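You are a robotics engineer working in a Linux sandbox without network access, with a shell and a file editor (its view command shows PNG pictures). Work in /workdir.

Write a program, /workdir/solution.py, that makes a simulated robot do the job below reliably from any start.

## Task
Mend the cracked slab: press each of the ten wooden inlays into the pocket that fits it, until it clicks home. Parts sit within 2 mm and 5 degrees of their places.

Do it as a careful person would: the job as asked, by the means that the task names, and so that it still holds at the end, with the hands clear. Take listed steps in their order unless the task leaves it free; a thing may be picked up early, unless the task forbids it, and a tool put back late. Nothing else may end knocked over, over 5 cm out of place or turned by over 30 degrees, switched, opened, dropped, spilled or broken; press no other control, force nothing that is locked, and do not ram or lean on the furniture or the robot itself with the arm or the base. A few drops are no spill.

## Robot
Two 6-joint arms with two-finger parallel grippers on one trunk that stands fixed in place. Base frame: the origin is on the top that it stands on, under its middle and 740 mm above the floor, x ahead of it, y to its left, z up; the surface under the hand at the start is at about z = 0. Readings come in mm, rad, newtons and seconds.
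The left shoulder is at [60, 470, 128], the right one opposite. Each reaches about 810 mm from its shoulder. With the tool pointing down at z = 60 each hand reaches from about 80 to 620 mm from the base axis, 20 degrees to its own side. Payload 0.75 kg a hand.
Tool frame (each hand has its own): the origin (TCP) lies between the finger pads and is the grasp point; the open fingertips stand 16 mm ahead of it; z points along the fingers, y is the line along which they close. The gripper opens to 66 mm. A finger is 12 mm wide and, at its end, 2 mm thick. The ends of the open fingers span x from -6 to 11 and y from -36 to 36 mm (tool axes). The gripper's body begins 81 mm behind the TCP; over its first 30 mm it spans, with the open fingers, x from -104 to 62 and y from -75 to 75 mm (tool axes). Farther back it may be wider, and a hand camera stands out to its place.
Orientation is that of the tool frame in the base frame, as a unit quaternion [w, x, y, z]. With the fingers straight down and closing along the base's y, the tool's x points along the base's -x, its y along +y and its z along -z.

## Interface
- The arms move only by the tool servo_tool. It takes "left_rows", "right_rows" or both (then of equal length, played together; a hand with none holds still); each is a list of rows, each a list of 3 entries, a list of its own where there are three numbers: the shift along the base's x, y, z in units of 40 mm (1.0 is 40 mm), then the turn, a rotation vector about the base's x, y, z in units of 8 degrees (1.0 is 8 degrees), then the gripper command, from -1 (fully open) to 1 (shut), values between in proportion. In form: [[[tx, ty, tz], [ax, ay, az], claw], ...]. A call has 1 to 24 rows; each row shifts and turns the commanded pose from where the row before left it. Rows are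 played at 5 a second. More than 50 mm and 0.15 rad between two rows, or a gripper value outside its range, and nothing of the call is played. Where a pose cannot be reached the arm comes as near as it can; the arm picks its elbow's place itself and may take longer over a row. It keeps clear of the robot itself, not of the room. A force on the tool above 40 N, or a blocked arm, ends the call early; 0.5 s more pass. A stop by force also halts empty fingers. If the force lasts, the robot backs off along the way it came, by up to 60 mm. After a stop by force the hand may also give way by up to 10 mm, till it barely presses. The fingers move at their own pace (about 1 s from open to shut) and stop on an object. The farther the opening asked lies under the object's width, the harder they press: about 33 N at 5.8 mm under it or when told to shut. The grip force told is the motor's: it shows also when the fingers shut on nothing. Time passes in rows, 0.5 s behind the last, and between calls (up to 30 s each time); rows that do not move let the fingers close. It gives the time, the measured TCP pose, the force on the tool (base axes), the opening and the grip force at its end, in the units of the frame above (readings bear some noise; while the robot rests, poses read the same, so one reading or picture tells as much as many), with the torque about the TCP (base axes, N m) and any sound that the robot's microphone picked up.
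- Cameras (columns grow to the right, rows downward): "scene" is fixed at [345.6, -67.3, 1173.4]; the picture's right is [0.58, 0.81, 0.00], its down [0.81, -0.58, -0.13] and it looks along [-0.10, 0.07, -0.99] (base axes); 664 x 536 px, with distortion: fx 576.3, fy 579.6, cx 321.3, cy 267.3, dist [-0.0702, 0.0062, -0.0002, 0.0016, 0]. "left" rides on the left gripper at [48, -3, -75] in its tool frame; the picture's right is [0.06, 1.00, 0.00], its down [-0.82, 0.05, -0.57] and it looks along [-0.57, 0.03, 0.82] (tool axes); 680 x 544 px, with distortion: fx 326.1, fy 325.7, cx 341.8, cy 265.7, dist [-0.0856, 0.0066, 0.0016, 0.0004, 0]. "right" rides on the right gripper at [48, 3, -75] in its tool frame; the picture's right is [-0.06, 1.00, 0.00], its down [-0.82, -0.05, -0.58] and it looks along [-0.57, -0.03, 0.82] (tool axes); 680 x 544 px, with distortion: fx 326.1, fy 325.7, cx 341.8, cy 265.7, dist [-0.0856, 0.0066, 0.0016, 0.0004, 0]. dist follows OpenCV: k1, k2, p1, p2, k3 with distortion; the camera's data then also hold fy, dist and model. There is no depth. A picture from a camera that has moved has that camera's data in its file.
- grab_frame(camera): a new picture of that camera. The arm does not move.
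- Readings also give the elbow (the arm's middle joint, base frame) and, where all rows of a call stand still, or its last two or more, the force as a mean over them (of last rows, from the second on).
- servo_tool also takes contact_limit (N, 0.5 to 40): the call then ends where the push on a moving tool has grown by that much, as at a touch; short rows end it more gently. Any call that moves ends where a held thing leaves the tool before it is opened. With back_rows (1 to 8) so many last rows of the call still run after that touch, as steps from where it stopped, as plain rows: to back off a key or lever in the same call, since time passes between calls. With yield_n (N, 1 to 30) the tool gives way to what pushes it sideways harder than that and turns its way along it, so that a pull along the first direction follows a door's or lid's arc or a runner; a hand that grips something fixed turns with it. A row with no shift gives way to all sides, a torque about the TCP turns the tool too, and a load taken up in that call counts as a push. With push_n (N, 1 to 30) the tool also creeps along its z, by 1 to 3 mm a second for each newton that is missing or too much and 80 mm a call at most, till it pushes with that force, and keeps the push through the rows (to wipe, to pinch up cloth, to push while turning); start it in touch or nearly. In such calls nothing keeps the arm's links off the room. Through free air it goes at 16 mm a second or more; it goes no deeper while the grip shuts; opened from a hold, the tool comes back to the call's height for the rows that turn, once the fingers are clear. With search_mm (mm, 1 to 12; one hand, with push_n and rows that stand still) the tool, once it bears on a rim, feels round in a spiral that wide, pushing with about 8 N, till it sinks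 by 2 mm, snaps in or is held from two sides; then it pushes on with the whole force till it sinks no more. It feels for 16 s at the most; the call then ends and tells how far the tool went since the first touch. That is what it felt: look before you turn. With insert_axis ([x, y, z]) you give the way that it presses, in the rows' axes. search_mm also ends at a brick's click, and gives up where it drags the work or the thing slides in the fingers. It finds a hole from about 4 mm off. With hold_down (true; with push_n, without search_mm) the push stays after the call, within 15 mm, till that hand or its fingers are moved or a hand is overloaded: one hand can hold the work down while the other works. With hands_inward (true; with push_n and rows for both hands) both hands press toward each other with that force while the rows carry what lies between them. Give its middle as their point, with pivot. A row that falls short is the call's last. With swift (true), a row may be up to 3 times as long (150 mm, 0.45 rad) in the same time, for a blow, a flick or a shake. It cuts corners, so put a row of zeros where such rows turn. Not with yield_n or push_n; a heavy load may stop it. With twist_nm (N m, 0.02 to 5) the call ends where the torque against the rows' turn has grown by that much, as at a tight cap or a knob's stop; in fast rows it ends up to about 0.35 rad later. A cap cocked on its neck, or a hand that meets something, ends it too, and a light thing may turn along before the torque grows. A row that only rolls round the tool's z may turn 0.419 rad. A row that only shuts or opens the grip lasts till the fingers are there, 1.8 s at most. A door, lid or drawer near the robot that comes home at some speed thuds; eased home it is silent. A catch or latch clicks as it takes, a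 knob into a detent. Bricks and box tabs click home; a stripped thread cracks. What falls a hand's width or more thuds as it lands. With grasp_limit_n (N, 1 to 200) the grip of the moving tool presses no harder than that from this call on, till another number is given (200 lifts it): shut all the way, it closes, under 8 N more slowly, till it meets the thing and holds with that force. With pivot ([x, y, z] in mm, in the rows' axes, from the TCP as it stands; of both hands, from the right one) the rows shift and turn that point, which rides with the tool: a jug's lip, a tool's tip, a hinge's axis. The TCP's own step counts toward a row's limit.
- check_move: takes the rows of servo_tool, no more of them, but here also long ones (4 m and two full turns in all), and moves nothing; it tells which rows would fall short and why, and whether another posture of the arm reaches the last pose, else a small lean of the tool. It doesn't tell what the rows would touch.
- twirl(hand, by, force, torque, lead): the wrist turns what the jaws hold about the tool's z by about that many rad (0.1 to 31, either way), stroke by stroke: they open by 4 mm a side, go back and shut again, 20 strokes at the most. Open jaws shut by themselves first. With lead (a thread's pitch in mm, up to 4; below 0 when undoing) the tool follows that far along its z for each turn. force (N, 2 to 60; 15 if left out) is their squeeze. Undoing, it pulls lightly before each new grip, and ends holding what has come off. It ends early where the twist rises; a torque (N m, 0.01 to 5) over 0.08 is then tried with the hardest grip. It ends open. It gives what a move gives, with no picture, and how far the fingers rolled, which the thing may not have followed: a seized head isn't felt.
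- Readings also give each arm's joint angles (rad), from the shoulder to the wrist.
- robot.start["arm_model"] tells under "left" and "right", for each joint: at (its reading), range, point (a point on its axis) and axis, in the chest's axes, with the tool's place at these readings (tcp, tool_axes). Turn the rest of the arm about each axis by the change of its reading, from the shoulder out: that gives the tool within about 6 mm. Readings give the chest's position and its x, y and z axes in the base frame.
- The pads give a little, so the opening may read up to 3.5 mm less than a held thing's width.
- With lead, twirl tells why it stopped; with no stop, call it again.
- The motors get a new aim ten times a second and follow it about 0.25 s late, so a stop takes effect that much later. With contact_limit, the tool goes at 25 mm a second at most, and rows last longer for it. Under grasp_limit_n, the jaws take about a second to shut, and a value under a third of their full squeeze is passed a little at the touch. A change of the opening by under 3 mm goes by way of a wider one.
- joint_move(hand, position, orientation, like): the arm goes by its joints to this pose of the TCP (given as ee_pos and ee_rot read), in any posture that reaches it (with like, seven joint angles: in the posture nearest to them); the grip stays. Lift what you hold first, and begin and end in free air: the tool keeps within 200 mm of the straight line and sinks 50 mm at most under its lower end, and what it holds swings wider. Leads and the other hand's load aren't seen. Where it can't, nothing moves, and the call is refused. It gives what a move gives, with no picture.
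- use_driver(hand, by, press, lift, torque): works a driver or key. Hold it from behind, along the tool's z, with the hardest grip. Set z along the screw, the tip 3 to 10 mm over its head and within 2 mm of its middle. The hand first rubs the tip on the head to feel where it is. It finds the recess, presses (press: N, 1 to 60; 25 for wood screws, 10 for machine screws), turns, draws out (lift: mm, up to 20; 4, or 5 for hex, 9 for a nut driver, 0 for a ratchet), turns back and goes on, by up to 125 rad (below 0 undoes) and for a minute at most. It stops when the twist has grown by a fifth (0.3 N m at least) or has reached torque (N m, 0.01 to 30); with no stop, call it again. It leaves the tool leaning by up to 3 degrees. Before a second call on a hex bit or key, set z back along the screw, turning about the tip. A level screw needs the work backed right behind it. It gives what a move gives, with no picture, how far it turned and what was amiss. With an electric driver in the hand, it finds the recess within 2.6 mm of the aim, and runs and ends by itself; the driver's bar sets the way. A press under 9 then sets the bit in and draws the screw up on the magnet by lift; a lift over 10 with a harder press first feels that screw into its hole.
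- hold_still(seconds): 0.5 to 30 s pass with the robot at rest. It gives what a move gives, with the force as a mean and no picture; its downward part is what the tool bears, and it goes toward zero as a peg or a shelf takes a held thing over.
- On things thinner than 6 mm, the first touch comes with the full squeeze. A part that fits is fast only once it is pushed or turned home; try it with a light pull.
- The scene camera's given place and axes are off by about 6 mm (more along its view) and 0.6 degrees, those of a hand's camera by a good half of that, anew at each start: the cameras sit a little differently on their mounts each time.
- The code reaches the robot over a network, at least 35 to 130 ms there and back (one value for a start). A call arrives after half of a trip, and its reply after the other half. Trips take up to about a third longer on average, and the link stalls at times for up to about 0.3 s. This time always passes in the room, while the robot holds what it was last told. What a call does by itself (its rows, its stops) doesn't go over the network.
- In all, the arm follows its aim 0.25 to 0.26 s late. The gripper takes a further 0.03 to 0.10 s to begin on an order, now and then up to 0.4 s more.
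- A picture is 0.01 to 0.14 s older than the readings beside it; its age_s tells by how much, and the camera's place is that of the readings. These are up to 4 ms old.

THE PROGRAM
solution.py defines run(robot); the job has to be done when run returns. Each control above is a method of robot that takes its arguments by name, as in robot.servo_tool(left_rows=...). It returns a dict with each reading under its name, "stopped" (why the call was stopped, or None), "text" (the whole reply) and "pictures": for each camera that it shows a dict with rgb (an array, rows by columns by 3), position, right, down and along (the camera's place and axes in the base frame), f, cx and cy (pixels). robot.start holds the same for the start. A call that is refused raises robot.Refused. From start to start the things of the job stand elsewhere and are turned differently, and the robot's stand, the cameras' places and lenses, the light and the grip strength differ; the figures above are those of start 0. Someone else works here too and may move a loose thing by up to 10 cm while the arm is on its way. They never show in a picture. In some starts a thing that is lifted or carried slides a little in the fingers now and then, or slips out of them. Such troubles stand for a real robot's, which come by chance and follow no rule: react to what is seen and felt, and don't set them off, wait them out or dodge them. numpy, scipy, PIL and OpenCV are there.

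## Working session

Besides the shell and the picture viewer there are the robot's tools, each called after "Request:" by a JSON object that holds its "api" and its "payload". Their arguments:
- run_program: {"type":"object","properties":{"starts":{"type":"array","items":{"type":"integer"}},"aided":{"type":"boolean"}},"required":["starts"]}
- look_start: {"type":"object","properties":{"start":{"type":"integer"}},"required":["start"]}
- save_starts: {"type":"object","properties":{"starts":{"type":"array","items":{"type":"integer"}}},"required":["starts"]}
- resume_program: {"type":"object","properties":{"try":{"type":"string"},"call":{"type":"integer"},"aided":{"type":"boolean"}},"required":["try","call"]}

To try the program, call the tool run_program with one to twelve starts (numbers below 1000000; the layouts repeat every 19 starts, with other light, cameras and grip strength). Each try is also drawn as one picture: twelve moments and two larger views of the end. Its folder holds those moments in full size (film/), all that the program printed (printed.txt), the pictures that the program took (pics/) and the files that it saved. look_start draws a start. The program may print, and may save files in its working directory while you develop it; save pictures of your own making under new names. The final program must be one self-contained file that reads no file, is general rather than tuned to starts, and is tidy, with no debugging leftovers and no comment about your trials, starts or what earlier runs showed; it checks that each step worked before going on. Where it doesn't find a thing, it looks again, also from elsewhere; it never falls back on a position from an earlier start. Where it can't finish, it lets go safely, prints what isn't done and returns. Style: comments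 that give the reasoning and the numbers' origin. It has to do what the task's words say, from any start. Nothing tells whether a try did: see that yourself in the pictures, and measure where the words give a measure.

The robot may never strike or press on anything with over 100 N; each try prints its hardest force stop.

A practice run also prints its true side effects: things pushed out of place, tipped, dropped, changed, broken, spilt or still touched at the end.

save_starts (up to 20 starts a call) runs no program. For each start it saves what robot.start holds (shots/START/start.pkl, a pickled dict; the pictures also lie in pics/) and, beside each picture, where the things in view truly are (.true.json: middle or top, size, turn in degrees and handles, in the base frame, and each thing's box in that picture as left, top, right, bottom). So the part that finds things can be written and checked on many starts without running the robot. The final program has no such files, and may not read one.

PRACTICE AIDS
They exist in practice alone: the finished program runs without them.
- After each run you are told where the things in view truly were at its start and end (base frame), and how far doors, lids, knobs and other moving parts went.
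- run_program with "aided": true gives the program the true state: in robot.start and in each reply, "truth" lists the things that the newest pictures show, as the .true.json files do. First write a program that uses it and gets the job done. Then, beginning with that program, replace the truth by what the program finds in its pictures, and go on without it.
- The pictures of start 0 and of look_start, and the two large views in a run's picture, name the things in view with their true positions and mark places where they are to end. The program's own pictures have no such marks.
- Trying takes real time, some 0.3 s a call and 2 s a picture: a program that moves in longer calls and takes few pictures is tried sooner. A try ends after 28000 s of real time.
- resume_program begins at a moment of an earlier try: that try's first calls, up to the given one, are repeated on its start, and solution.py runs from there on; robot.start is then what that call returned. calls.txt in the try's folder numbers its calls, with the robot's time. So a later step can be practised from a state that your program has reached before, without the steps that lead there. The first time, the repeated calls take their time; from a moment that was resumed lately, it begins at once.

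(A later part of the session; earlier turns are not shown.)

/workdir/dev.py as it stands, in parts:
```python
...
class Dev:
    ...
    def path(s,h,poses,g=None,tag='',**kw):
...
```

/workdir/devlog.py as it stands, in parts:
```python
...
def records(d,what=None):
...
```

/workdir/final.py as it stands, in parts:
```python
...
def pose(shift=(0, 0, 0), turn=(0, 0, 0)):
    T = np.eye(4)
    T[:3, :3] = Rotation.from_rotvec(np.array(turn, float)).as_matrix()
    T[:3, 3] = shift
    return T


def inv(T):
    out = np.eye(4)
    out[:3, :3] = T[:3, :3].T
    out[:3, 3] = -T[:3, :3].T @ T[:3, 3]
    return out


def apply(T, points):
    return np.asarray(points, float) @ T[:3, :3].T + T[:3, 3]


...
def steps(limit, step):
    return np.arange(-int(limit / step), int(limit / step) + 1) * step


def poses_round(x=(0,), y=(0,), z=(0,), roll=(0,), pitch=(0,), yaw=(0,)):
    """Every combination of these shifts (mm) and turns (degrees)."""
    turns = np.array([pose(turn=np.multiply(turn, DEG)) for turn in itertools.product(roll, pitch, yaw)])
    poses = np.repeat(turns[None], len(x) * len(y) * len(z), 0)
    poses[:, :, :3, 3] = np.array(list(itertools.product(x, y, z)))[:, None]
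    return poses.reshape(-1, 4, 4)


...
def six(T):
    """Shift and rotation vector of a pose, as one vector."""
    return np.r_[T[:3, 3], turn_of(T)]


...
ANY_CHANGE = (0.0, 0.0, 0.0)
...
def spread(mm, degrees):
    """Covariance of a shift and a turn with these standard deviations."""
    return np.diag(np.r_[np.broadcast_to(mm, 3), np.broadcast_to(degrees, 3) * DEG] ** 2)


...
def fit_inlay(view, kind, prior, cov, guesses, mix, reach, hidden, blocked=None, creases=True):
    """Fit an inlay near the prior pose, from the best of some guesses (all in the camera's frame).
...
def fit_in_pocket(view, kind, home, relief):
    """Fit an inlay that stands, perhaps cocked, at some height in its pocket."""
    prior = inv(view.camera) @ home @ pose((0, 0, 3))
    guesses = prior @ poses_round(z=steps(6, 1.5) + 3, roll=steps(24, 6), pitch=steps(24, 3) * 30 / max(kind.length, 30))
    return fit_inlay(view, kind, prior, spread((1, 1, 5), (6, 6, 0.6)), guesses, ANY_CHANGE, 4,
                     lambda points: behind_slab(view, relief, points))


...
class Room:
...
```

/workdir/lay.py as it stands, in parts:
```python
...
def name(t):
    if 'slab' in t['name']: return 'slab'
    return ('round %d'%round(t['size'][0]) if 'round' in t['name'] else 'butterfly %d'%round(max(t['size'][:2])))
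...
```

```bash
cd /workdir && for s in 1012 1014 1015 1018; do echo "== $s"; grep -n -B14 -A3 "Trying again" runs/025_start$s/say.txt | cut -c1-150; done | head -230
```

```text
== 1012
41-  still 0.98 87
42-  held 0.98 87 [-0. -0.  0. -0.  0.  0.]
43-  slab 0.74 245 [ 0.  -0.1  0.3  0.  -0.2  0. ]
44-      settled 1 [-0.3  0.5 -0.3  0.2  0.   0.2]
45-  hover [ 0.3 -0.5  3.3 -0.2 -0.  -0.2]
46-  down [ 0.   0.6 -1.6  0.4 -0.1 -0.4] [ 0.  -2.2  9.4]
47-      push 6 [ 375.9 -128.    48.2] [0.1 0.1 3.5] False
48-      push 12 [ 376.  -128.4   47.1] [-0.9 -2.6 14.1] False
49-      push 12 [ 376.  -128.4   47.1] [-2.2 -1.4 15.1] False
50-      push 20 [ 376.  -128.5   47.1] [-4.4 -4.7 21.6] False
51-      push 2 [ 375.6 -128.6   47.2] [-2.6 -3.8 -0.3] False
52-  still 0.80 64
53-  held 0.87 92 [  5.1  -0.5   0.1   0.1 -12.1   0.1]
54-  no click [  5.   -0.7 -11.7   0.4 -12.3  -0.3]
55:Trying again: the butterfly 56 does not go into its pocket
56-    #64 103.7  ['heard: snap']
57-    #65 104.7  ['heard: pop']
58-  scene slab 0.91 [-0.2  0.1 -0.2  0.  -0.  -0.1]
--
213-      push 2 [379.1 -77.4  48.9] [-3.5 -4.3 -0.4] True
214-pick butterfly 40 left 9.0 [408.6 327.4  11. ] call 272
215-  examine butterfly 40 0.89 176 [ 0.5  0.3 -0.4  0.4 -0.7 -1.6]
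216-  refit 0.98 165 [0.  0.2 0.4 0.6 0.  0.1]
217-      settled 3 [ 1.3 -0.7  0.1 -0.1  0.1  0.5]
218-  shut 10.2 7.9
219-  held 0.99 74 [ 1.2  0.2  0.3  0.5 -0.6 -0. ]
220-deliver butterfly 40 inf 14.2
221-  held 0.99 92 [ 0.  -0.1  0.1 -0.1 -0.5 -0.2]
222-      push 3 [211.   34.8  30.6] [ 1.2 -2.  10.7] False
223-  set down [ 211.4   36.5    0.    -0.    -0.  -120. ] [ 0.5  0.2  0.4  0.   0.2 -0.2] [ 1.2 -2.  10.7]
224-pick butterfly 40 right 0.0 [211.8  36.7  11. ] call 293
225-  examine butterfly 40 0.78 153 [-0.  -0.7 -2.7  0.5 -1.   0.2]
226-  refit 0.01 2 [ 0.4  1.4 -0.1 -0.   0.  -0.2]
227:Trying again: the butterfly 40 is not where it was
228-  scene slab 0.88 [-0.3  0.  -0.4 -0.  -0.  -0. ]
229-survey [('r30', 594, -68), ('b40', 204, -37)]
230-  scene slab 0.88 [-0.1 -0.1 -0.6 -0.   0.   0. ]
== 1014
37-      push 2 [364.5  29.3  47.1] [-4.3  7.4  2.1] False
38-  still 0.66 57
39-  held 1.00 88 [ 0.6  0.1  2.3  0.1 -2.6 -0.3]
40-  slab 0.92 611 [ 1.  -0.6  0.4  0.  -0.1 -0.3]
41-press home butterfly 80 0.90 163 [ 0.3 -0.7  0.9 -0.5 -1.8 -0. ]
42-      settled 2 [ 0.2 -1.1  2.8  0.2 -0.3 -0.3]
43-    #58 117.3  ['heard: snap']
44-      push 12 [372.6  28.6  56.6] [-0.7  1.6 15. ] True
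45-      push 2 [372.3  28.9  56.7] [-4.7  7.6  2.8] True
46-pick butterfly 56 right 0.0 [105.    9.1  11. ] call 61
47-  examine butterfly 64 0.89 244 [-0.2  0.5 -0.9  0.8 -0.7  0.1]
48-pick round 22 right 0.0 [ 441.8 -315.8   11. ] call 64
49-  examine round 22 1.00 142 [-0.4 -0.2  3.4 -0.5 -1.   0. ]
50-  refit 0.06 9 [-0.5 -0.9 -0.   0.  -0.  -0. ]
51:Trying again: the round 22 is not where it was
52-  scene slab 0.95 [-0.4 -0.5  0.1 -0.  -0.  -0. ]
53-survey [('r30', 434, 240), ('b40', 537, 205), ('b48', 600, -105), ('b88', 186, -231), ('r16', 560, -197), ('b56', 262, -378), ('b72', 101, 154), ('
54-  scene slab 0.94 [ 0.  0. -0. -0. -0.  0.]
--
176-pick butterfly 88 right 9.0 [ 186.3 -230.9   11. ] call 220
177-  examine butterfly 88 0.98 238 [-0.1 -0.1  1.4 -0.8  0.7 -0.2]
178-  refit 0.97 279 [-0.3  0.1 -0.9 -0.   0.4 -0.1]
179-      settled 1 [ 1.5  1.4  0.4  0.3 -0.2 -0.4]
180-  shut 13.9 12.8
181-  held 1.00 106 [ 1.  -0.1  0.7 -0.2 -0.5 -0.3]
182-deliver butterfly 88 inf 13.8
183-  held 1.00 106 [-0.1 -0.   0.1 -0.2 -0.   0. ]
184-      push 3 [163.5 -33.7  30.1] [1.9 0.5 6.5] False
185-  set down [162.9 -36.5   0.    0.    0.  120. ] [ 1.6  0.9  0.4  0.  -0.5  0.1] [1.9 0.5 6.5]
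186-pick butterfly 88 left 0.0 [164.7 -35.6  11. ] call 236
187-  examine butterfly 88 0.97 283 [-0.6  0.3 -1.9  0.3  1.5  0.2]
188-  refit 0.98 293 [0.5 0.2 0.1 0.5 0.2 0. ]
189-      unsettled [ 0.5 -0.8  4.1  0.3 -0.   0.3]
190:Trying again: the fingers don't get round the butterfly 88
191-  scene slab 0.93 [ 0.4 -0.6 -0.7  0.  -0.  -0. ]
192-survey [('r30', 434, 240), ('b40', 538, 205), ('b88', 166, -38)]
193-pick butterfly 88 left 0.1 [166.3 -37.9   9.2] call 255
== 1015
40-  slab 0.89 296 [-0.   0.  -0.1 -0.1  0.1 -0. ]
41-  still 0.90 104
42-  held 0.90 104 [-0.   0.   0.1  0.   0.1 -0. ]
43-  slab 0.90 304 [ 0.1 -0.2 -0.1  0.   0.   0. ]
44-      settled 3 [-0.4  0.   1.2 -0.5 -0.3 -0.1]
45-  hover [0.3 0.2 1.9 0.5 0.3 0.1]
46-  down [ 0.1  0.5 -8.   0.2  0.   0.2] [0.6 0.1 1.7]
47-      push 12 [301.6 128.6  46.8] [-2.7  3.5 12.8] False
48-      push 12 [301.6 128.6  46.8] [-1.7  3.4 12.9] False
49-      push 20 [301.5 128.6  46.8] [-2.4  5.8 21.1] False
50-      push 2 [301.1 128.8  47. ] [-1.6  2.  -2. ] False
51-  still 0.85 100
52-  held 0.89 122 [ 3.9  0.5 -4.6  0.  -7.6 -0.2]
53-  no click [  3.7   1.1 -15.4   0.   -7.8  -0.1]
54:Trying again: the butterfly 64 does not go into its pocket
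55-  scene slab 0.90 [-0.1  0.  -0.5 -0.   0.  -0.1]
56-survey [('b40', 582, 181), ('b72', 136, 248), ('b56', 492, -100), ('r30', 83, 77), ('r16', 83, -3), ('r22', 433, -277), ('b48', 321, -321), ('b88',
57-deliver butterfly 64 0.0 15.9
--
189-      settled 2 [ 0.  -0.1 -0.6 -0.5  0.   0.2]
190-  hover [ 0.   0.4  3.6  0.5 -0.  -0.2]
191-  down [ 0.1  0.  -7.   0.3 -0.3 -0.2] [ 1.  -0.3  2.4]
192-    #233 378.9  ['heard: snap']
193-      push 12 [311.1 -83.4  49.8] [-1.7 -0.8 14.5] True
194-      push 2 [311.  -83.4  49.8] [ 0.8  1.5 -0.7] True
195-pick butterfly 48 right 1.6 [ 320.8 -320.9   11. ] call 236
196-  examine butterfly 48 0.95 140 [-0.1 -0.   2.5 -1.2  0.7  0.4]
197-  refit 0.97 219 [-0.  -0.2 -1.2 -0.1  0.  -0.2]
198-      settled 1 [-1.1  0.  -0.7  0.3  0.2 -0.8]
199-  shut 12.6 9.9
200-  held 0.97 90 [-0.2 -0.2  0.  -0.7 -0.5  0.3]
201-deliver butterfly 48 1.4 14.4
202-    #247 399.0 stopped in row 7 (right hand): the held thing left the tool; the commanded pose is now the measured one []
203:Trying again: stopped in row 7 (right hand): the held thing left the tool; the commanded pose is now the measured one
204-  scene slab 0.91 [-0.3  0.7 -0.3  0.   0.  -0.1]
205-survey [('b40', 582, 181), ('b72', 136, 248), ('b88', 95, -247), ('b48', 309, -340)]
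206-  scene slab 0.90 [ 0.1  0.  -0.4  0.  -0.   0. ]
== 1018
38-      push 6 [361.3  88.2  58.4] [-1.1  0.7  7.4] False
39-    #55 99.1 stopped in row 2 (left hand): it sank and bears again, or is held from two sides; the commanded pose is now the measured one ['heard: 
40-      push 12 search_mm [360.8  88.7  47.7] [ 0.3 -1.1  0.9] True
41-  searched [  0.4   0.1 -12.5   0.2  -0.3   0. ]
42-      push 2 [360.8  88.7  47.6] [ 2.1 -1.4  7.7] True
43-pick butterfly 80 left 0.4 [540.7 419.8  11. ] call 59
44-  examine butterfly 80 1.00 164 [ 0.7  0.3 -0.5  0.4 -0.5 -0.8]
45-  refit 0.99 206 [ 0.1  0.1 -0.1  1.7  0.8 -0. ]
46-      settled 1 [ 0.2  0.9 -0.3  0.1 -0.   0.3]
47-  shut 10.1 9.6
48-  held 1.00 86 [ 1.5  0.1  0.6 -0.  -0.8  0.2]
49-deliver butterfly 80 0.0 13.9
50-  still 0.73 63
51-  held 0.93 81 [-0.5  0.5 -2.7 -0.1 -0.3 -0.4]
52:Trying again: the butterfly 80 has slid in the fingers
53-  scene slab 0.90 [ 0.  -0.4 -0.1 -0.  -0.  -0. ]
54-survey [('r30', 442, 374), ('b40', 276, 276), ('b56', 643, -133), ('b48', 241, -187), ('r22', 184, -215), ('b88', 497, -436), ('r16', 386, -571), (
55-deliver butterfly 80 2.3 13.9
56-  held 1.00 86 [-1.4  0.1 -0.4  0.2  3.2 -0. ]
57-      push 3 [286.6 449.1  29.9] [0.9 0.6 9.3] False
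58-  set down [284.3 450.    0.    0.    0.  -40. ] [-0.2  1.3 -0.7  0.  -0.1  0.3] [0.9 0.6 9.3]
59-pick butterfly 88 left 0.0 [292.8 540.9  11. ] call 82
60:Trying again: the inlay is not where it was
61-  scene slab 0.89 [ 0.   0.1 -0.3  0.  -0.  -0. ]
62-survey [('r30', 442, 374), ('b40', 276, 276), ('b56', 643, -133), ('b48', 241, -187), ('r22', 184, -215), ('b88', 496, -437), ('r16', 386, -571), (
63-pick round 22 right 0.0 [ 183.6 -215.2   11. ] call 89
--
101-      push 12 [386.6 -69.4  46.2] [ 1.2  0.1 15. ] False
102-      push 12 [386.6 -69.4  46.2] [ 1.1 -0.5 13.8] False
103-      push 20 [386.6 -69.5  46.2] [-1.6 -3.6 21.3] False
104-      push 2 [386.4 -69.8  46.3] [-2.9 -5.3  2.2] False
105-  still 0.78 123
106-  held 0.78 123 [-0.  -0.   0.   0.   0.3  0. ]
107-  slab 0.92 606 [ 0.6 -0.3 -0.2 -0.  -0.  -0. ]
108-press home butterfly 72 0.99 178 [-0.5 -0.1  1.8 -0.3 -0.2 -0. ]
109-      settled 2 [ 0.1 -0.1 -0.8  0.3  0.9 -0.6]
110-    #140 216.8  ['heard: snap']
111-      push 2 [382.3 -68.6  56.3] [-3.5 -4.   3.7] True
112-pick round 16 right 1.4 [ 386.1 -570.9   11. ] call 143
113-  examine round 16 1.00 80 [-0.1  0.1 -1.8 -0.   0.   0. ]
114-  refit 0.00 0 [-0. -0.  0. -0.  0. -0.]
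115:Trying again: the round 16 is not where it was
116-  scene slab 0.88 [ 0.1  0.3 -0.7  0.  -0.  -0. ]
117-survey [('r30', 442, 374), ('b40', 276, 276), ('b56', 644, -133), ('b48', 241, -188), ('b88', 497, -437), ('b80', 283, 450)]
118-  scene slab 0.89 [ 0.   0.4 -0.9  0.  -0.  -0. ]
--
213-  held 1.00 108 [-0.2  0.1  0.1  0.2 -0.3  0. ]
214-deliver butterfly 88 inf 14.3
215-  held 1.00 108 [ 0.1 -0.  -0.1 -0.1 -0.1 -0.1]
216-      push 3 [185.3 -35.   31. ] [ 0.1 -1.3  5.6] False
217-  set down [187.1 -36.5   0.    0.    0.  120. ] [-0.2 -1.3  0.6  0.1  0.1  0.2] [ 0.1 -1.3  5.6]
218-pick butterfly 88 left 0.0 [187.  -37.7  11. ] call 294
219-  examine butterfly 88 0.97 282 [-0.   0.2 -0.4  0.6  0.7  0.2]
220-  refit 0.93 317 [ 0.2 -0.6 -0.1  0.6  0.2 -0.1]
221-      settled 1 [ 0.  -0.8 -1.  -0.1 -0.1 -0. ]
222-  shut 13.7 12.8
223-  held 1.00 136 [ 0.4  0.  -1.  -0.1 -0.5  0. ]
224-deliver butterfly 88 0.0 15.5
225-  still 0.60 82
226-  held 0.94 130 [-0.1  0.  -4.2  0.  -0.4  0. ]
227:Trying again: the butterfly 88 has slid in the fingers
228-  scene slab 0.90 [ 1.1  0.5 -1.4  0.   0.  -0.1]
229-survey [('b48', 241, -187), ('b56', 642, -133), ('r30', 440, 372), ('b88', 292, 532)]
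230-deliver butterfly 88 0.0 15.5
231-  held 1.00 163 [-0.2  0.  -4.3  0.1 -0.2  0.1]
232-      push 3 [287.3 453.3  35.7] [-2.6 -0.3  6.6] False
233-  set down [284.3 450.    0.    0.    0.   40. ] [ 0.7  1.5 -0.1  0.3  0.4 -0. ] [-2.6 -0.3  6.6]
234-pick butterfly 88 left 0.0 [284.8 451.6  11. ] call 318
235-  examine butterfly 88 1.00 346 [-0.8 -0.1  0.5  0.4  0.4  0.9]
236-  refit 0.99 285 [ 0.6  0.  -0.2  0.4 -0.1 -0. ]
237-      settled 0 [ 1.  -1.  -0.9  0.   0.1 -0. ]
238-  shut 13.7 12.8
239-  held 1.00 136 [ 0.1  0.1 -0.8  0.3  0.1  0. ]
240-deliver butterfly 88 0.0 15.2
241-    #327 519.6 stopped in row 24 (left hand): the held thing left the tool; the commanded pose is now the measured one []
242:Trying again: stopped in row 24 (left hand): the held thing left the tool; the commanded pose is now the measured one
243-  scene slab 0.89 [ 0.1  0.4 -1.   0.  -0.  -0. ]
244-survey [('b48', 241, -187), ('b56', 642, -133), ('r30', 440, 372), ('b88', 339, 328)]
245-  scene slab 0.90 [ 0.1  0.5 -1.5  0.  -0.   0. ]
--
252-pick butterfly 88 left 51.1 [336.6 323.   15.9] call 335
253-  refit 1.00 241 [-0.2 -0.1  1.4  1.4 -0.  -0.2]
254-  refit 0.98 236 [ 0.3 -0.3 -0.7  0.5 -0.3  0. ]
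255-      settled 4 [ 0.6 -0.4  0.3  0.1 -0.2  0.1]
256-  shut 21.1 22.0
257-deliver butterfly 88 inf 8.6
258-  held 0.60 120 [-0.6 -1.4 -0.1 -0.7  0.5 -0.5]
259-      push 3 [322.8 339.4  53. ] [-0.2 -0.4  5.6] False
260-  set down [332.9 328.4  44.    0.  -90.    0. ] [ 0.9  0.4  1.  -0.6 -0.  -0.2] [-0.2 -0.4  5.6]
261-pick butterfly 88 left 32.9 [322.7 328.7  44. ] call 353
262-  refit 0.87 259 [-0.5 -1.8  0.2  0.4 -0.   0.1]
263-  refit 0.87 245 [-0.3 -0.1  0.3  0.4 -0.1 -0. ]
264-      settled 1 [ 0.4 -0.3  0.8  0.1 -0.2 -0.1]
265-  shut 0.0 12.8
266:Trying again: the fingers missed the butterfly 88
267-  scene slab 0.89 [ 0.1  0.5 -1.2  0.  -0.   0. ]
268-survey [('b48', 241, -187), ('b56', 642, -133), ('r30', 441, 372), ('b88', 398, 314)]
269-  scene slab 0.88 [ 0.1  0.5 -1.2  0.  -0.   0. ]
```

```bash
cd /workdir && python st.py 025 round all; python st.py 025 butterfly
```

```text
round 45 direct 18 push 9 search 18 no click 9 unsettled 9
butterfly 86 direct 36 push 23 search 27 no click 9 unsettled 10
1007 r22 [ 0.1  0.2  3.9 -0.3  0.4  0.5] [ 1.   1.4 -1.2  0.1 -0.2  0.7] 16 [  0.3   0.4 -11.7  -0.2  -0.1   0.7] 
1007 r30 [ 0.1  0.3  3.4  0.3 -0.3  0.1] [-2.1 -1.7 -1.5  0.1 -0.2  0. ] 6 [  2.    0.7 -13.1  -0.1  -0.1  -0.2] 
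1007 r16 [ 0.2 -0.   3.2 -0.1  0.   0.2] [-0.   0.4 -2.9 -0.1  0.5  0.3] 2 - 
1008 r22 [ 0.6 -0.2  3.1  0.3 -0.5  0.5] [ 0.  -0.4 -5.6  0.4 -0.5  0.4] 3 - 
1008 r30 [-0.2  0.7  2.9  0.5 -0.4  0.7] [ 0.  -0.5 -1.7 -0.2  0.3  0.5] 12 [  1.5   1.1 -14.   -0.9   0.6   0.4] 
1008 r16 [0.  0.4 3.4 0.  0.1 0.2] [ 3.2 -0.3 -0.9 -0.  -0.7  0.1] 8 [  0.4   0.6 -12.6   0.4  -2.4   0.5] NOCLICK
1008 r16 [ 0.1 -0.8  2.6 -0.5 -0.3 -0.6] [-0.3 -0.8 -1.3  0.   0.  -0.4] 9 [  1.4   1.5 -13.7   0.8   1.4  -0.4] 
1009 r16 [-0.6 -0.4  2.  -0.1  0.1 -0.1] [ 0.9 -0.7 -6.4  0.   0.4 -0.1] 1 - 
1009 r30 [-0.8  1.   3.2 -0.3 -0.2  0.4] [-0.7  1.3 -0.6 -0.1 -0.6  0.3] 8 [  1.2  -0.5 -12.2  -0.1  -1.1  -0. ] 
1009 r22 [ 0.2  0.   3.5 -0.1 -0.1  0.1] [-0.7  1.6 -0.9  0.6 -0.   0. ] 5 [ -2.8  -2.7 -11.4   0.4  -0.5  -1.3] NOCLICK
1009 r22 [ 0.4  0.1  3.6  0.8 -0.6  0.4] [-0.1 -1.4 -6.4 -0.2  0.1  0.2] 2 - 
1010 r22 [ 0.3  0.6  3.2 -0.   0.2 -0.1] [ 0.5  0.7 -1.3  0.2 -0.1 -0.2] 16 - 
1010 r16 [-0.4  0.3  4.2 -0.2  0.1  0.2] [-1.8  1.  -1.   0.   0.8  0.2] 5 [-1.1  1.4 -3.8 -0.3  2.2  0.3] NOCLICK
1010 r16 [-0.5  0.3  2.8 -0.1  0.1 -0. ] [ 1.2  0.8 -3.4  0.   0.  -0.1] 4 - NOCLICK
1010 r16 [-0.5  0.3  2.4  0.2 -0.  -0.3] [ 0.2  0.1 -0.9  0.1  0.1 -0.5] 7 [  0.9   0.2 -11.9   0.1  -0.   -0.4] 
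1010 r30 [-0.5  0.2  4.4  0.1  0.1  0.2] [ 0.   0.1 -2.8  0.4 -0.5  0.4] 3 - 
1011 r22 [-0.3  0.2  3.3 -0.4 -0.  -0. ] [-0.4 -0.  -7.3 -0.3 -0.4  0.1] 3 - 
1011 r16 [ 1.7  0.4  5.4  0.1 -0.5 -0.2] [ 1.9  0.3 -2.5  0.  -0.8 -0.2] 8 - 
1011 r30 [-0.5 -0.5  3.6  0.2  0.1 -0.3] [ 0.1 -0.1 -6.9  0.5 -0.1 -0.3] 2 - 
1012 r22 [ 0.2  0.3  2.7 -0.7 -0.1 -0.2] [-0.7  0.4 -8.1 -0.3  0.2 -0.4] 2 - 
1012 r16 [ 0.4 -0.7  2.2 -0.1  0.1  0.7] [-0.1  0.2 -3.1 -0.   0.4  0.6] 4 [ -0.7   1.2 -15.1  -0.1   0.6   0.3] 
1012 r30 [ 0.   1.4  3.7  1.4 -0.6 -0.4] [-0.2  0.2 -3.9  0.6 -0.1 -0.4] 4 - 
1013 r22 [ 0.1  0.4  3.3 -0.4  0.2  0.2] [ 2.5  2.3 -2.1  0.5 -0.2  0.1] 17 [ -0.5   0.5 -13.6   0.6   0.1   0.1] NOCLICK
1013 r16 [-1.5  0.2  3.2 -0.1  0.6  0.5] [-2.7 -0.4 -0.7 -0.2  1.   0.5] 11 [-1.9  3.4 -5.5 -1.2  1.5  1. ] NOCLICK
1013 r22 [-0.1 -0.2  2.8  0.1 -0.2  1. ] [ 1.3 -0.4 -9.   0.  -0.1  0.2] 3 - 
1013 r16 [ 0.6 -0.3  3.2 -0.6  0.3 -0.8] [ 0.4 -0.4 -8.  -0.3 -0.  -0.3] 2 - 
1013 r30 [ 0.3 -0.5  3.2  0.6 -0.1  0.6] [-0.5  0.4 -5.  -0.  -0.1  0. ] 13 - 
1014 r22 [ 0.6  0.2  3.4  0.3  0.1 -0.2] [ 0.9  0.8 -2.   0.6 -0.2 -0.2] 15 [  0.9  -0.3 -14.4  -0.2  -0.1   0.1] 
1014 r16 [ 0.7 -0.2  3.1 -0.1  0.   0.1] [-0.1 -1.  -9.9  0.  -0.2  0.3] 3 - 
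1014 r30 [ 0.6  1.3  3.5  1.1 -0.8 -0. ] [-0.1 -0.8 -7.   0.4  0.2 -0.1] 1 - 
1015 r16 [ 0.7  0.2  4.1 -0.6 -0.4  0. ] [-2.1  0.9 -1.4 -0.3  0.7  0.2] 3 [  4.3   0.7 -13.5  -0.5   1.9   1.1] NOCLICK
1015 r16 [ 0.1  0.2  2.6 -0.1 -0.2  0.1] [  1.6   0.7 -10.6  -0.1  -0.3   0.1] 1 - 
1015 r22 [ 0.5 -0.5  3.5 -0.2 -0.6 -0.3] [-0.3 -0.1 -6.5  0.1 -0.3 -0.4] 4 - 
1015 r30 [ 0.7 -0.2  4.3  0.2 -0.5  0.1] [ 0.2 -0.3 -5.8  0.2 -0.7 -0.1] 3 - 
1016 r22 [-0.3 -0.4  2.9  0.2 -0.4 -0.3] [ 0.1  0.3 -7.2  0.1 -0.3 -0.3] 3 - 
1016 r30 [ 0.1  0.   2.5 -0.1 -0.3  0.4] [ 0.7  0.8 -1.9  0.2 -0.4  0.3] 16 [  1.    0.  -13.8  -0.3   0.1   0.1] 
1016 r16 [ 0.5  0.3  3.3  0.5 -0.5  0.2] [-1.3 -2.  -1.4 -0.5  0.2  0.4] 11 [  3.6   0.4 -14.3   0.1   0.4  -0.1] NOCLICK
1016 r16 [-0.3 -0.   2.3 -0.2 -0.2 -0. ] [ 0.7  0.1 -7.  -0.   0.1 -0. ] 2 - 
1017 r22 [ 0.4 -0.4  3.  -0.3  0.4 -0.5] [ 1.3  0.3 -2.6  0.4 -0.1 -0.2] 13 - 
1017 r16 [ 0.6  0.1  3.1 -0.8 -0.5 -0. ] [-2.1  1.1 -1.6 -0.3  0.6 -0.2] 3 [  0.9  -0.2 -14.1  -0.2   2.9   0.4] NOCLICK
1017 r30 [-0.6  0.5  2.7  0.8  0.2  0.1] [ 0.1  0.1 -8.6  0.1  0.1  0.3] 2 - 
1017 r16 [ 0.1  0.2  3.7 -0.2  0.1 -0.1] [ 0.1 -0.4 -9.   0.3 -0.   0.3] 1 - 
1018 r22 [0.  0.3 3.2 0.  0.2 0.1] [ 1.2  1.4 -1.4  0.5 -0.3  0. ] 16 [  0.5   0.5 -12.7   0.1   0.1   0.1] 
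1018 r16 [-0.4 -0.5  2.8 -0.7  0.4 -0.6] [-0.1  0.  -3.6 -0.4  0.7 -0.6] 3 - 
1018 r30 [ 0.2 -0.6  3.8  0.3 -0.4  0.6] [-0.1 -0.3 -6.8  0.2 -0.1  0.3] 1 - 
round 45 direct 18 push 9 search 18 no click 9 unsettled 9
butterfly 86 direct 36 push 23 search 27 no click 9 unsettled 10
1007 b64 [-0.2 -0.5  3.3 -0.4  0.3  0.1] [ 0.7 -1.1 -1.3 -0.7 -0.3  0.1] 14 [ -0.1  -0.3 -12.2  -0.6  -0.3   0. ] 
1007 b48 [ 0.2 -0.9  2.2 -0.5  0.1 -0.2] [-1.2  0.6 -3.8  0.3 -0.  -0.2] 3 - 
1007 b88 [-0.6 -0.   3.4 -0.5 -0.1 -0.4] [-1.3 -0.5 -4.3 -0.5 -0.5 -0.7] 7 - 
1007 b40 [ 0.1  0.6  2.8  0.5 -0.5  0.5] [-0.3  0.1 -1.6  0.5 -0.3  0.4] 5 - 
1008 b72 [-0.3  0.7  2.8  0.2 -0.5 -0.1] [-0.2  0.9 -3.3  0.4 -0.  -0.2] 2 - 
1008 b56 [ 0.7 -0.3  3.5 -0.3 -0.3 -0.7] [-1.  -0.8 -0.6 -0.8  0.4 -0.5] 9 [  0.9   1.  -12.8  -1.4   0.9   0.2] 
1008 b80 [ 0.3 -1.   4.2 -0.7 -0.2  0.2] [ 0.3  0.3 -1.4 -0.2 -0.2  0.1] 12 [ -0.1   0.7 -11.8   0.2  -0.1   0.3] 
1008 b40 [ 1.1  1.2  4.6  1.2 -0.4 -0.3] [ 2.1  0.4 -1.   0.7 -0.5 -0.5] 4 [  0.7   0.4 -12.8   0.3  -0.   -0.2] 
1009 b80 [-0.1 -0.7  3.5 -0.1 -0.1  0. ] [ 0.9 -1.4 -1.4 -0.  -0.3  0.2] 15 [  0.3  -0.3 -12.6   0.5   0.3   0.1] 
1009 b56 [ 0.7 -0.3  2.9 -0.1 -0.3  0.4] [-0.2 -0.  -1.   0.3 -0.   0.1] 10 [ -0.2  -0.8 -11.9   0.4   0.1   0.1] 
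1009 b40 [ 0.4  0.7  3.9  0.5  0.1 -0.2] [ 0.1 -0.6 -2.   0.3  0.2 -0. ] 9 - 
1009 b48 [ 0.8 -0.8  4.  -0.4 -0.6 -0.5] [ 1.4 -0.9 -0.4 -0.7 -0.8 -0.3] 8 [  0.7  -0.4 -11.5  -0.9  -0.7  -0. ] 
1010 b64 [ 0.3  0.3  2.9  0.1 -0.2 -0.1] [ 0.4  0.2 -4.9 -0.  -0.4 -0. ] 3 - 
1010 b56 [-0.1  0.4  2.6  0.3  0.2  0.3] [-1.2 -0.8 -0.9 -0.1  0.4 -0. ] 13 [  3.    1.7 -12.8  -1.8   1.6  -0.4] 
1010 b48 [ 0.4  0.5  2.4 -0.2 -0.3 -0.3] [-0.7 -0.7 -0.4 -0.4  0.6  0.3] 10 [  3.1   1.  -12.3  -1.6   1.1  -0.1] 
1010 b88 [ 0.8 -0.6  3.1  0.1 -0.8  0.1] [ 0.9 -0.8 -0.4 -0.3 -0.4  0.2] 13 - 
1011 b64 [-0.4 -0.3  2.7  0.1  0.1  0.2] [ 0.1 -0.7 -1.4 -0.4 -0.2  0. ] 13 [ -0.5  -0.  -12.   -0.4  -0.1  -0.1] 
1011 b72 [-0.4 -0.3  4.  -0.2  0.4  0.1] [-1.5 -0.9 -1.4 -0.8  0.8  0. ] 9 [ -1.9  -0.4 -11.9  -1.    1.   -0. ] 
1011 b88 [-0.3 -0.4  4.4 -0.4 -0.2 -0.3] [-0.5  0.4 -4.1 -0.5 -0.5 -0.4] 3 - 
1011 b80 [ 0.6  0.1  2.3  0.1 -0.2 -0.3] [-0.2  0.4 -1.8  0.4  0.2 -0.3] 8 - 
1012 b56 [ 0.3 -0.5  3.3 -0.2 -0.  -0.2] [ 0.   0.6 -1.6  0.4 -0.1 -0.4] 9 - NOCLICK
1012 b48 [ 0.6 -0.6  2.   0.1  0.   0.5] [ 0.  -1.1  0.  -0.3  0.6  0.5] 14 [ -0.7   1.2 -11.6  -0.3   0.5   0. ] 
1012 b64 [-0.1  0.6  2.1  0.2  0.6  0.2] [ 0.3  0.4 -4.6 -0.5 -0.1  0.2] 3 - 
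1012 b80 [ 0.4  0.1  2.  -0.  -0.4  0. ] [-0.2 -0.4 -4.6  0.3  0.  -0.2] 2 - 
1013 b48 [ 0.5 -0.5  3.5 -0.5 -0.5 -0.2] [ 0.1  0.7 -1.5  0.3 -0.2 -0.2] 11 - 
1013 b80 [ 0.3 -0.6  4.9 -0.4 -0.5  0.2] [-1.1 -0.9 -0.9 -0.6  0.3  0.1] 6 [  0.9  -0.2 -12.3  -1.5   0.8   0.1] 
1013 b64 [ 0.4 -0.5  1.6  0.  -0.4 -0.2] [ 0.7  0.6 -4.9  0.4 -0.3 -0.1] 3 - 
1013 b72 [-0.2  0.2  2.8 -0.  -0.1  0.6] [ 0.7  0.6 -1.8  0.3 -0.7  0.6] 12 - NOCLICK
1014 b80 [-0.1 -0.4  2.7 -0.7  0.3 -0.3] [-0.1 -0.2 -1.8  0.1  0.4 -0.2] 3 [ 0.2  1.1 -7.9  1.   0.6 -0.4] NOCLICK
1014 b72 [-0.   0.2  4.9 -0.1  0.3  0.4] [ 0.3 -1.2 -2.4 -0.7  0.3 -0.1] 4 [  0.3  -1.5 -12.   -0.9   0.3   0.1] 
1014 b88 [-0.6 -0.5  2.5 -0.2  0.3  0.3] [ 0.8 -1.9  0.3 -0.7 -0.1  0.4] 13 [  0.3   0.2 -12.5  -0.1  -0.4   0.5] 
1015 b64 [0.3 0.2 1.9 0.5 0.3 0.1] [ 0.1  0.5 -8.   0.2  0.   0.2] 2 - NOCLICK
1015 b64 [ 0.4  0.   4.2 -0.4 -0.1 -0.4] [-0.1  0.5 -1.6 -0.1  0.1 -0.4] 12 [  1.3   0.  -12.3   0.   -0.6  -0.1] 
1015 b48 [0.3 0.5 2.1 0.3 0.6 0.2] [-0.  -0.7 -0.7 -0.6 -0.2  0.2] 5 [  0.2  -0.4 -11.8  -1.2  -0.8   0.3] 
1015 b72 [-0.   0.5  2.4  0.5 -0.  -0.3] [-2.3  2.6  0.5  0.8  0.7  0.1] 2 [ -0.1   0.1 -12.1   1.9   3.2   0.2] NOCLICK
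1015 b88 [ 0.1  0.8  3.7  0.3 -0.2 -0.2] [-0.5 -0.1 -4.6  0.2 -0.5 -0.4] 7 [ -0.    0.1 -11.9  -0.5   0.    0.2] 
1015 b40 [ 0.3 -0.4  3.2  0.1  0.3 -0.6] [ 0.3 -0.3 -4.6  0.1 -0.1 -0.2] 2 - 
1016 b56 [-0.2  0.9  3.1  0.4 -0.4 -0.7] [ 0.2  0.1 -3.6  0.8 -0.5  0. ] 3 - 
1016 b80 [ 0.  -0.3  3.4  0.1 -0.1 -0.1] [ 0.   0.8 -1.5  0.4 -0.  -0.2] 5 [ 1.2  0.5 -8.4  0.4  1.1 -0.2] NOCLICK
1016 b72 [-0.1 -0.4  2.9  0.3 -0.  -0.3] [ 0.8  1.2 -1.2  0.7 -0.4 -0.3] 10 [  1.    0.3 -13.2   0.8  -0.5  -0.4] 
1016 b40 [ 0.6 -0.5  2.6  0.1 -0.2  0. ] [ 1.1  0.4 -1.8  0.2 -0.6 -0.2] 11 - 
1016 b64 [-0.  -0.5  3.5  0.2 -0.6  0.3] [ 0.9  0.7 -2.5  0.5  0.   0. ] 6 - 
1017 b64 [ 0.1  0.1  2.8 -0.1  0.1 -0.3] [ 0.  -0.5 -3.8 -0.5 -0.1 -0.1] 3 - 
1017 b80 [ 0.1  0.6  2.7  0.2 -0.2 -0. ] [-0.8 -0.2 -1.5  0.3  0.2  0.3] 8 - 
1017 b40 [ 1.3 -0.9  2.6 -0.3 -0.5  0.6] [ 0.4 -0.2 -4.9 -0.1 -0.5  0.2] 2 - 
1017 b48 [ 0.1 -0.   1.6  0.3 -0.2  0.2] [-0.9 -1.5 -1.  -0.6  0.4 -0. ] 3 [ -1.3  -1.3 -11.7  -1.6   1.1   0.1] 
1018 b64 [ 0.4  0.2  3.4  0.1 -0.1  0.1] [ 1.  -0.7 -1.7 -0.  -0.2  0.1] 11 [  0.4   0.1 -12.5   0.2  -0.3   0. ] 
1018 b72 [-0.4 -0.5  1.9 -0.2 -0.1  0.5] [ 0.6 -0.2 -3.   0.4 -0.9  0.3] 4 - NOCLICK
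1018 b40 [ 0.9  0.6  2.3  0.1 -0.8 -0.5] [ 1.8  0.9 -1.3  0.4 -0.8 -0. ] 13 [  0.6   0.1 -12.    0.2  -0.4  -0.1] 
1018 b88 [ 0.7  0.1  2.9 -0.3 -0.2  0.1] [ 1.9 -0.3 -1.3 -0.3 -0.8 -0. ] 10 [  1.7  -1.2 -13.4  -0.9  -0.6   0. ] NOCLICK
1018 b88 [ 0.5 -0.7  4.  -0.  -0.1 -0.1] [ 1.5 -1.1 -0.9 -0.1 -0.3 -0.4] 13 [ 0.7 -0.4 -7.4 -0.   0.1 -0.3] NOCLICK
```

```bash
cd /workdir && cat > tq.py <<'E'
"""re-run fit_in_pocket on 'proud' records with and without the inlay in the relief"""
from devlog import *
from job import *
import glob,sys
for d in sorted(sum((glob.glob('runs/%s*'%a) for a in sys.argv[1:]),[])):
    if not os.path.exists(d+'/records.pkl'): continue
    for r in records(d,['proud']):
        room=Room([]); room.slab=r['slab']; v=r['view']; k=r['kind']; home=r['home']
        out=[]
        for filled in (r['filled'],[x for x in r['filled'] if x!=k]):
            room.seated=filled
            f=fit_in_pocket(v,k,home,room.relief); out+=['%.2f %3d'%(f.share,f.count),six(inv(home)@v.camera@f.T)/U]
        print(d[5:],r['n'],k.name,*out)
E
python tq.py 02 01
```

```text
Traceback (most recent call last):
  File "/workdir/tq.py", line 8, in <module>
    room=Room([]); room.slab=r['slab']; v=r['view']; k=r['kind']; home=r['home']
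                                                                       ~^^^^^^^^
KeyError: 'home'
```

```bash
cd /workdir && sed -i "s/        room=Room(\[\]);/        if 'home' not in r: continue\n        room=Room([]);/" tq.py && python tq.py 02 01
```

```text
022_start106 234 butterfly 80 0.92 146 [-0.  -1.3  0.3 -1.6 -1.3 -0.3] 0.80 207 [-0.6  2.   2.   9.8  1.6  0.7]
022_start107 121 butterfly 40 0.96 109 [-0.3  0.1  1.6  0.4  0.2 -0.3] 0.84 142 [  2.6   0.6   1.4   3.  -12.   -0.6]
022_start109 344 round 16 1.00  88 [ 0.1 -0.6  2.2 -0.3 -2.2  0. ] 0.88 122 [ 0.9  1.6 -0.1  4.  -3.5  0. ]
023_start120 306 butterfly 40 0.99 113 [-1.3  0.9  1.   2.6  1.6 -0.2] 0.93 156 [ 1.5  0.2  0.2  1.9 -8.5  0.5]
023_start120 315 butterfly 40 0.99  74 [ 1.4  0.1 -0.8  0.3 -7.3 -0.3] 0.89 172 [ 2.   0.3 -3.1  1.9 -5.4  0.9]
023_start120 325 butterfly 40 0.98 101 [-0.6  1.2 -0.4  3.1  0.3  0. ] 0.88 143 [ 1.8 -0.4 -3.5 -0.3 -4.3  1.3]
023_start120 334 butterfly 40 0.98 117 [-1.2  0.7  0.5  1.6  1.7  0.3] 0.98 122 [-0.2 -0.2 -1.  -0.5  0.4  0.7]
025_start1012 70 butterfly 56 0.94 119 [-0.7  0.   0.3 -0.8  0.7 -0.4] 0.95 133 [-0.7  0.1  0.2 -0.5  1.4 -0.6]
025_start1012 157 butterfly 80 0.96 167 [-0.  -0.5 -0.5 -0.8 -1.6 -0.8] 0.96 168 [-0.  -0.6 -0.5 -1.1 -1.5 -0.8]
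025_start1013 391 butterfly 72 1.00 173 [-0.5 -0.2  1.5 -0.1 -0.3 -0. ] 0.91 187 [ 1.7 -1.3 -1.9 -2.1 -4.9  0.5]
025_start1014 53 butterfly 80 0.90 163 [ 0.3 -0.7  0.9 -0.5 -1.8 -0. ] 0.91 250 [-0.2  1.6  2.1  7.6  2.1  1.2]
025_start1015 127 round 16 0.90  88 [  0.7   0.4   7.1 -18.6  -8.8  -0. ] 0.81 104 [  0.5  -0.4   7.7 -21.4  -8.7  -0. ]
025_start1015 324 butterfly 72 0.94 156 [ 0.   0.3  0.4  1.3 -0.4 -0.2] 0.94 232 [ 2.5 -0.1 -3.3  0.9 -5.6  0.2]
025_start1016 225 butterfly 80 0.96 160 [ 0.4  0.4  1.1  1.2 -0.9  0. ] 0.83 210 [ 1.8 -0.4 -1.3 -0.1 -7.1  0.5]
025_start1017 202 round 16 0.00   0 [-0.2  1.5 -1.7  5.2  0.2  0. ] 1.00 122 [-0.3 -0.8  1.8 -3.7  1.4 -0. ]
025_start1018 136 butterfly 72 0.99 178 [-0.5 -0.1  1.8 -0.3 -0.2 -0. ] 0.92 227 [ 2.8 -1.  -3.  -1.3 -6.4  0.6]
025_start1018 398 butterfly 88 0.98 207 [-0.2  0.9  0.8 -0.4  0.5 -0.1] 0.98 207 [-0.2  0.9  0.8 -0.4  0.5 -0.1]
025_start1018 408 butterfly 88 0.99 205 [-0.1  0.4  0.5 -0.8 -0.1 -0. ] 0.97 208 [-0.1  0.3  0.4 -1.1 -0.2 -0. ]
025_start1018 417 butterfly 88 0.99 204 [-0.1  0.3  0.5 -0.9 -0.1  0. ] 0.97 209 [-0.1  0.2  0.4 -1.1 -0.2  0.1]
025_start1018 428 butterfly 88 0.99 206 [-0.2  0.6  0.6 -0.6  0.2 -0.2] 0.98 207 [-0.2  0.6  0.7 -0.5  0.2 -0.2]
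025_start1018 486 butterfly 88 0.99 197 [ 0.   1.1  2.5 -0.7  0.5 -0.1] 0.99 197 [ 0.   1.1  2.4 -0.7  0.5 -0.1]
```

```bash
cd /workdir && cat > tq.py <<'E'
"""re-run fit_in_pocket on 'proud' records"""
from devlog import *
from job import *
import glob,sys
def fit2(view, kind, home, h, tilt=6):
    prior = inv(view.camera) @ home @ pose((0, 0, 3))
    guesses = prior @ poses_round(z=steps(6, 1.5) + 3, roll=steps(24, 6), pitch=steps(24, 3) * 30 / max(kind.length, 30))
    return fit_inlay(view, kind, prior, spread((1, 1, 5), (tilt, tilt, 0.6)), guesses, ANY_CHANGE, 4,
                     lambda points: apply(inv(home)@view.camera, points)[:,2] < h)
for d in sorted(sum((glob.glob('runs/%s*'%a) for a in sys.argv[1:]),[])):
    if not os.path.exists(d+'/records.pkl'): continue
    for r in records(d,['proud']):
        if 'home' not in r: continue
        v=r['view']; k=r['kind']; home=r['home']
        out=[]
        for h in (16,17.5,19):
            f=fit2(v,k,home,h); out+=['%.2f %3d'%(f.share,f.count),six(inv(home)@v.camera@f.T)/U]
        print(d[14:],r['n'],k.name[0]+k.name[-2:],*out)
E
python tq.py 02
```

```text
106 234 b80 0.96 164 [ 0.7 -0.9 -0.9 -1.1 -1.1 -0.1] 0.98 163 [ 0.7 -0.9 -0.8 -1.1 -1.1 -0.1] 0.98 161 [ 0.7 -0.9 -0.9 -1.1 -1.1 -0.1]
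107 121 b40 0.94  96 [ 2.8  0.5 -1.9  2.4 -5.1  0.3] 0.95  93 [ 2.7  0.4 -1.9  2.3 -5.   0.3] 0.96  98 [ 0.2  0.5  1.   1.5 -0.3 -0.2]
109 344 r16 0.98  88 [-0.4  0.1  1.4  1.  -0.4 -0. ] 0.99  87 [-0.5  0.   1.5  0.8 -0.2  0. ] 1.00  86 [-0.6 -0.1  1.6  0.6 -0.1 -0. ]
120 306 b40 0.98 107 [-0.9  0.3  0.3  1.1  1.1 -0.1] 0.98 102 [-0.8  0.4  0.2  1.3  1.1 -0.1] 0.98  97 [-0.8  0.4  0.1  1.2  1.  -0.1]
120 315 b40 0.94 102 [-0.9  0.3 -0.1  1.1  1.   0.1] 0.96  98 [-0.7  0.1 -0.4  0.6  0.8  0.2] 0.94  92 [ 0.2 -0.2  1.3  1.  -6.6  0.4]
120 325 b40 0.99 107 [-1.   0.7 -0.   2.   1.5 -0.1] 0.99 103 [-1.   0.5  0.   1.6  1.5 -0.1] 0.99  99 [-1.1  0.4  0.2  1.2  1.5 -0.1]
120 334 b40 0.95 101 [-0.6  0.5 -0.4  1.6  0.8  0.2] 0.96  98 [-0.6  0.5 -0.4  1.4  0.8  0.2] 0.98  96 [-0.7  0.4 -0.2  1.1  0.8  0.2]
1012 70 b56 0.96 119 [-0.3 -0.4 -0.4 -1.2  0.6 -0.4] 0.96 117 [-0.3 -0.4 -0.4 -1.3  0.5 -0.4] 0.97 115 [-0.3 -0.5 -0.5 -1.4  0.5 -0.4]
1012 157 b80 0.96 160 [-0.2 -1.1 -0.2 -2.1 -0.7 -0.5] 0.97 159 [-0.2 -1.1 -0.2 -2.2 -0.6 -0.5] 0.98 159 [-0.2 -1.1 -0.2 -2.2 -0.6 -0.5]
1013 391 b72 0.88 147 [ 1.5 -0.2 -1.6  0.6 -4.4  0.7] 0.97 170 [-0.3 -0.3  1.2 -0.2 -0.4 -0. ] 0.99 173 [-0.6 -0.2  1.7 -0.1 -0.2 -0. ]
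1014 53 b80 0.91 155 [ 1.1 -0.2 -0.6 -0.1 -2.4 -0.1] 0.91 153 [ 1.1 -0.3 -0.6 -0.3 -2.3 -0.1] 0.90 129 [ 1.4 -0.2 -1.1 -0.5 -2.7 -0.2]
1015 127 r16 0.83  80 [  0.2   1.3   6.9 -16.1  -7.3   0. ] 0.84  79 [  0.2   1.2   6.9 -16.2  -7.4   0. ] 0.86  79 [  0.2   1.2   6.9 -16.4  -7.5   0. ]
1015 324 b72 0.96 122 [ 2.2  0.3 -3.   1.7 -4.6  0.4] 0.92 160 [ 0.2  0.3  0.1  1.1 -0.5 -0.2] 0.93 158 [ 0.1  0.3  0.2  1.1 -0.5 -0.2]
1016 225 b80 0.95 174 [ 0.   0.4  1.7  1.3 -0.7  0. ] 0.96 170 [ 0.1  0.4  1.6  1.3 -0.8  0. ] 0.95 164 [ 0.2  0.4  1.4  1.2 -0.8  0. ]
1017 202 r16 1.00  90 [-0.3 -0.5  1.7 -2.6  1.3  0. ] 1.00  86 [-0.3 -0.3  1.7 -2.2  1.2  0. ] 0.00   0 [ 0.3  0.  -3.4  1.6 -1.4  0. ]
1018 136 b72 0.88 148 [ 1.5  0.  -1.4  1.  -4.2  0.9] 0.88 126 [ 1.6  0.1 -1.6  1.1 -4.2  0.9] 0.99 173 [-0.6  0.1  1.8  0.2 -0.2  0. ]
1018 398 b88 0.99 199 [-0.2  1.   0.8 -0.2  0.5 -0.1] 0.98 197 [-0.2  1.   0.8 -0.2  0.5 -0.1] 0.99 196 [-0.2  1.   0.8 -0.1  0.5 -0.1]
1018 408 b88 0.99 199 [-0.2  0.7  0.6 -0.2  0.2 -0.1] 0.98 197 [-0.2  0.7  0.7 -0.1  0.2 -0.1] 0.99 196 [-0.2  0.7  0.7 -0.1  0.3 -0.2]
1018 417 b88 0.99 199 [-0.1  0.5  0.5 -0.6  0.1  0. ] 0.98 197 [-0.1  0.5  0.6 -0.5  0.1  0. ] 0.99 196 [-0.1  0.5  0.6 -0.5  0.1 -0. ]
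1018 428 b88 0.99 199 [-0.2  0.7  0.6 -0.4  0.2 -0.1] 0.98 197 [-0.2  0.7  0.7 -0.4  0.2 -0.2] 0.99 196 [-0.2  0.7  0.7 -0.4  0.2 -0.2]
1018 486 b88 1.00 190 [ 0.1  1.   2.2 -0.8  0.1  0. ] 1.00 189 [ 0.1  0.9  2.2 -0.9  0.   0. ] 1.00 188 [ 0.1  0.9  2.2 -0.9  0.   0. ]
```

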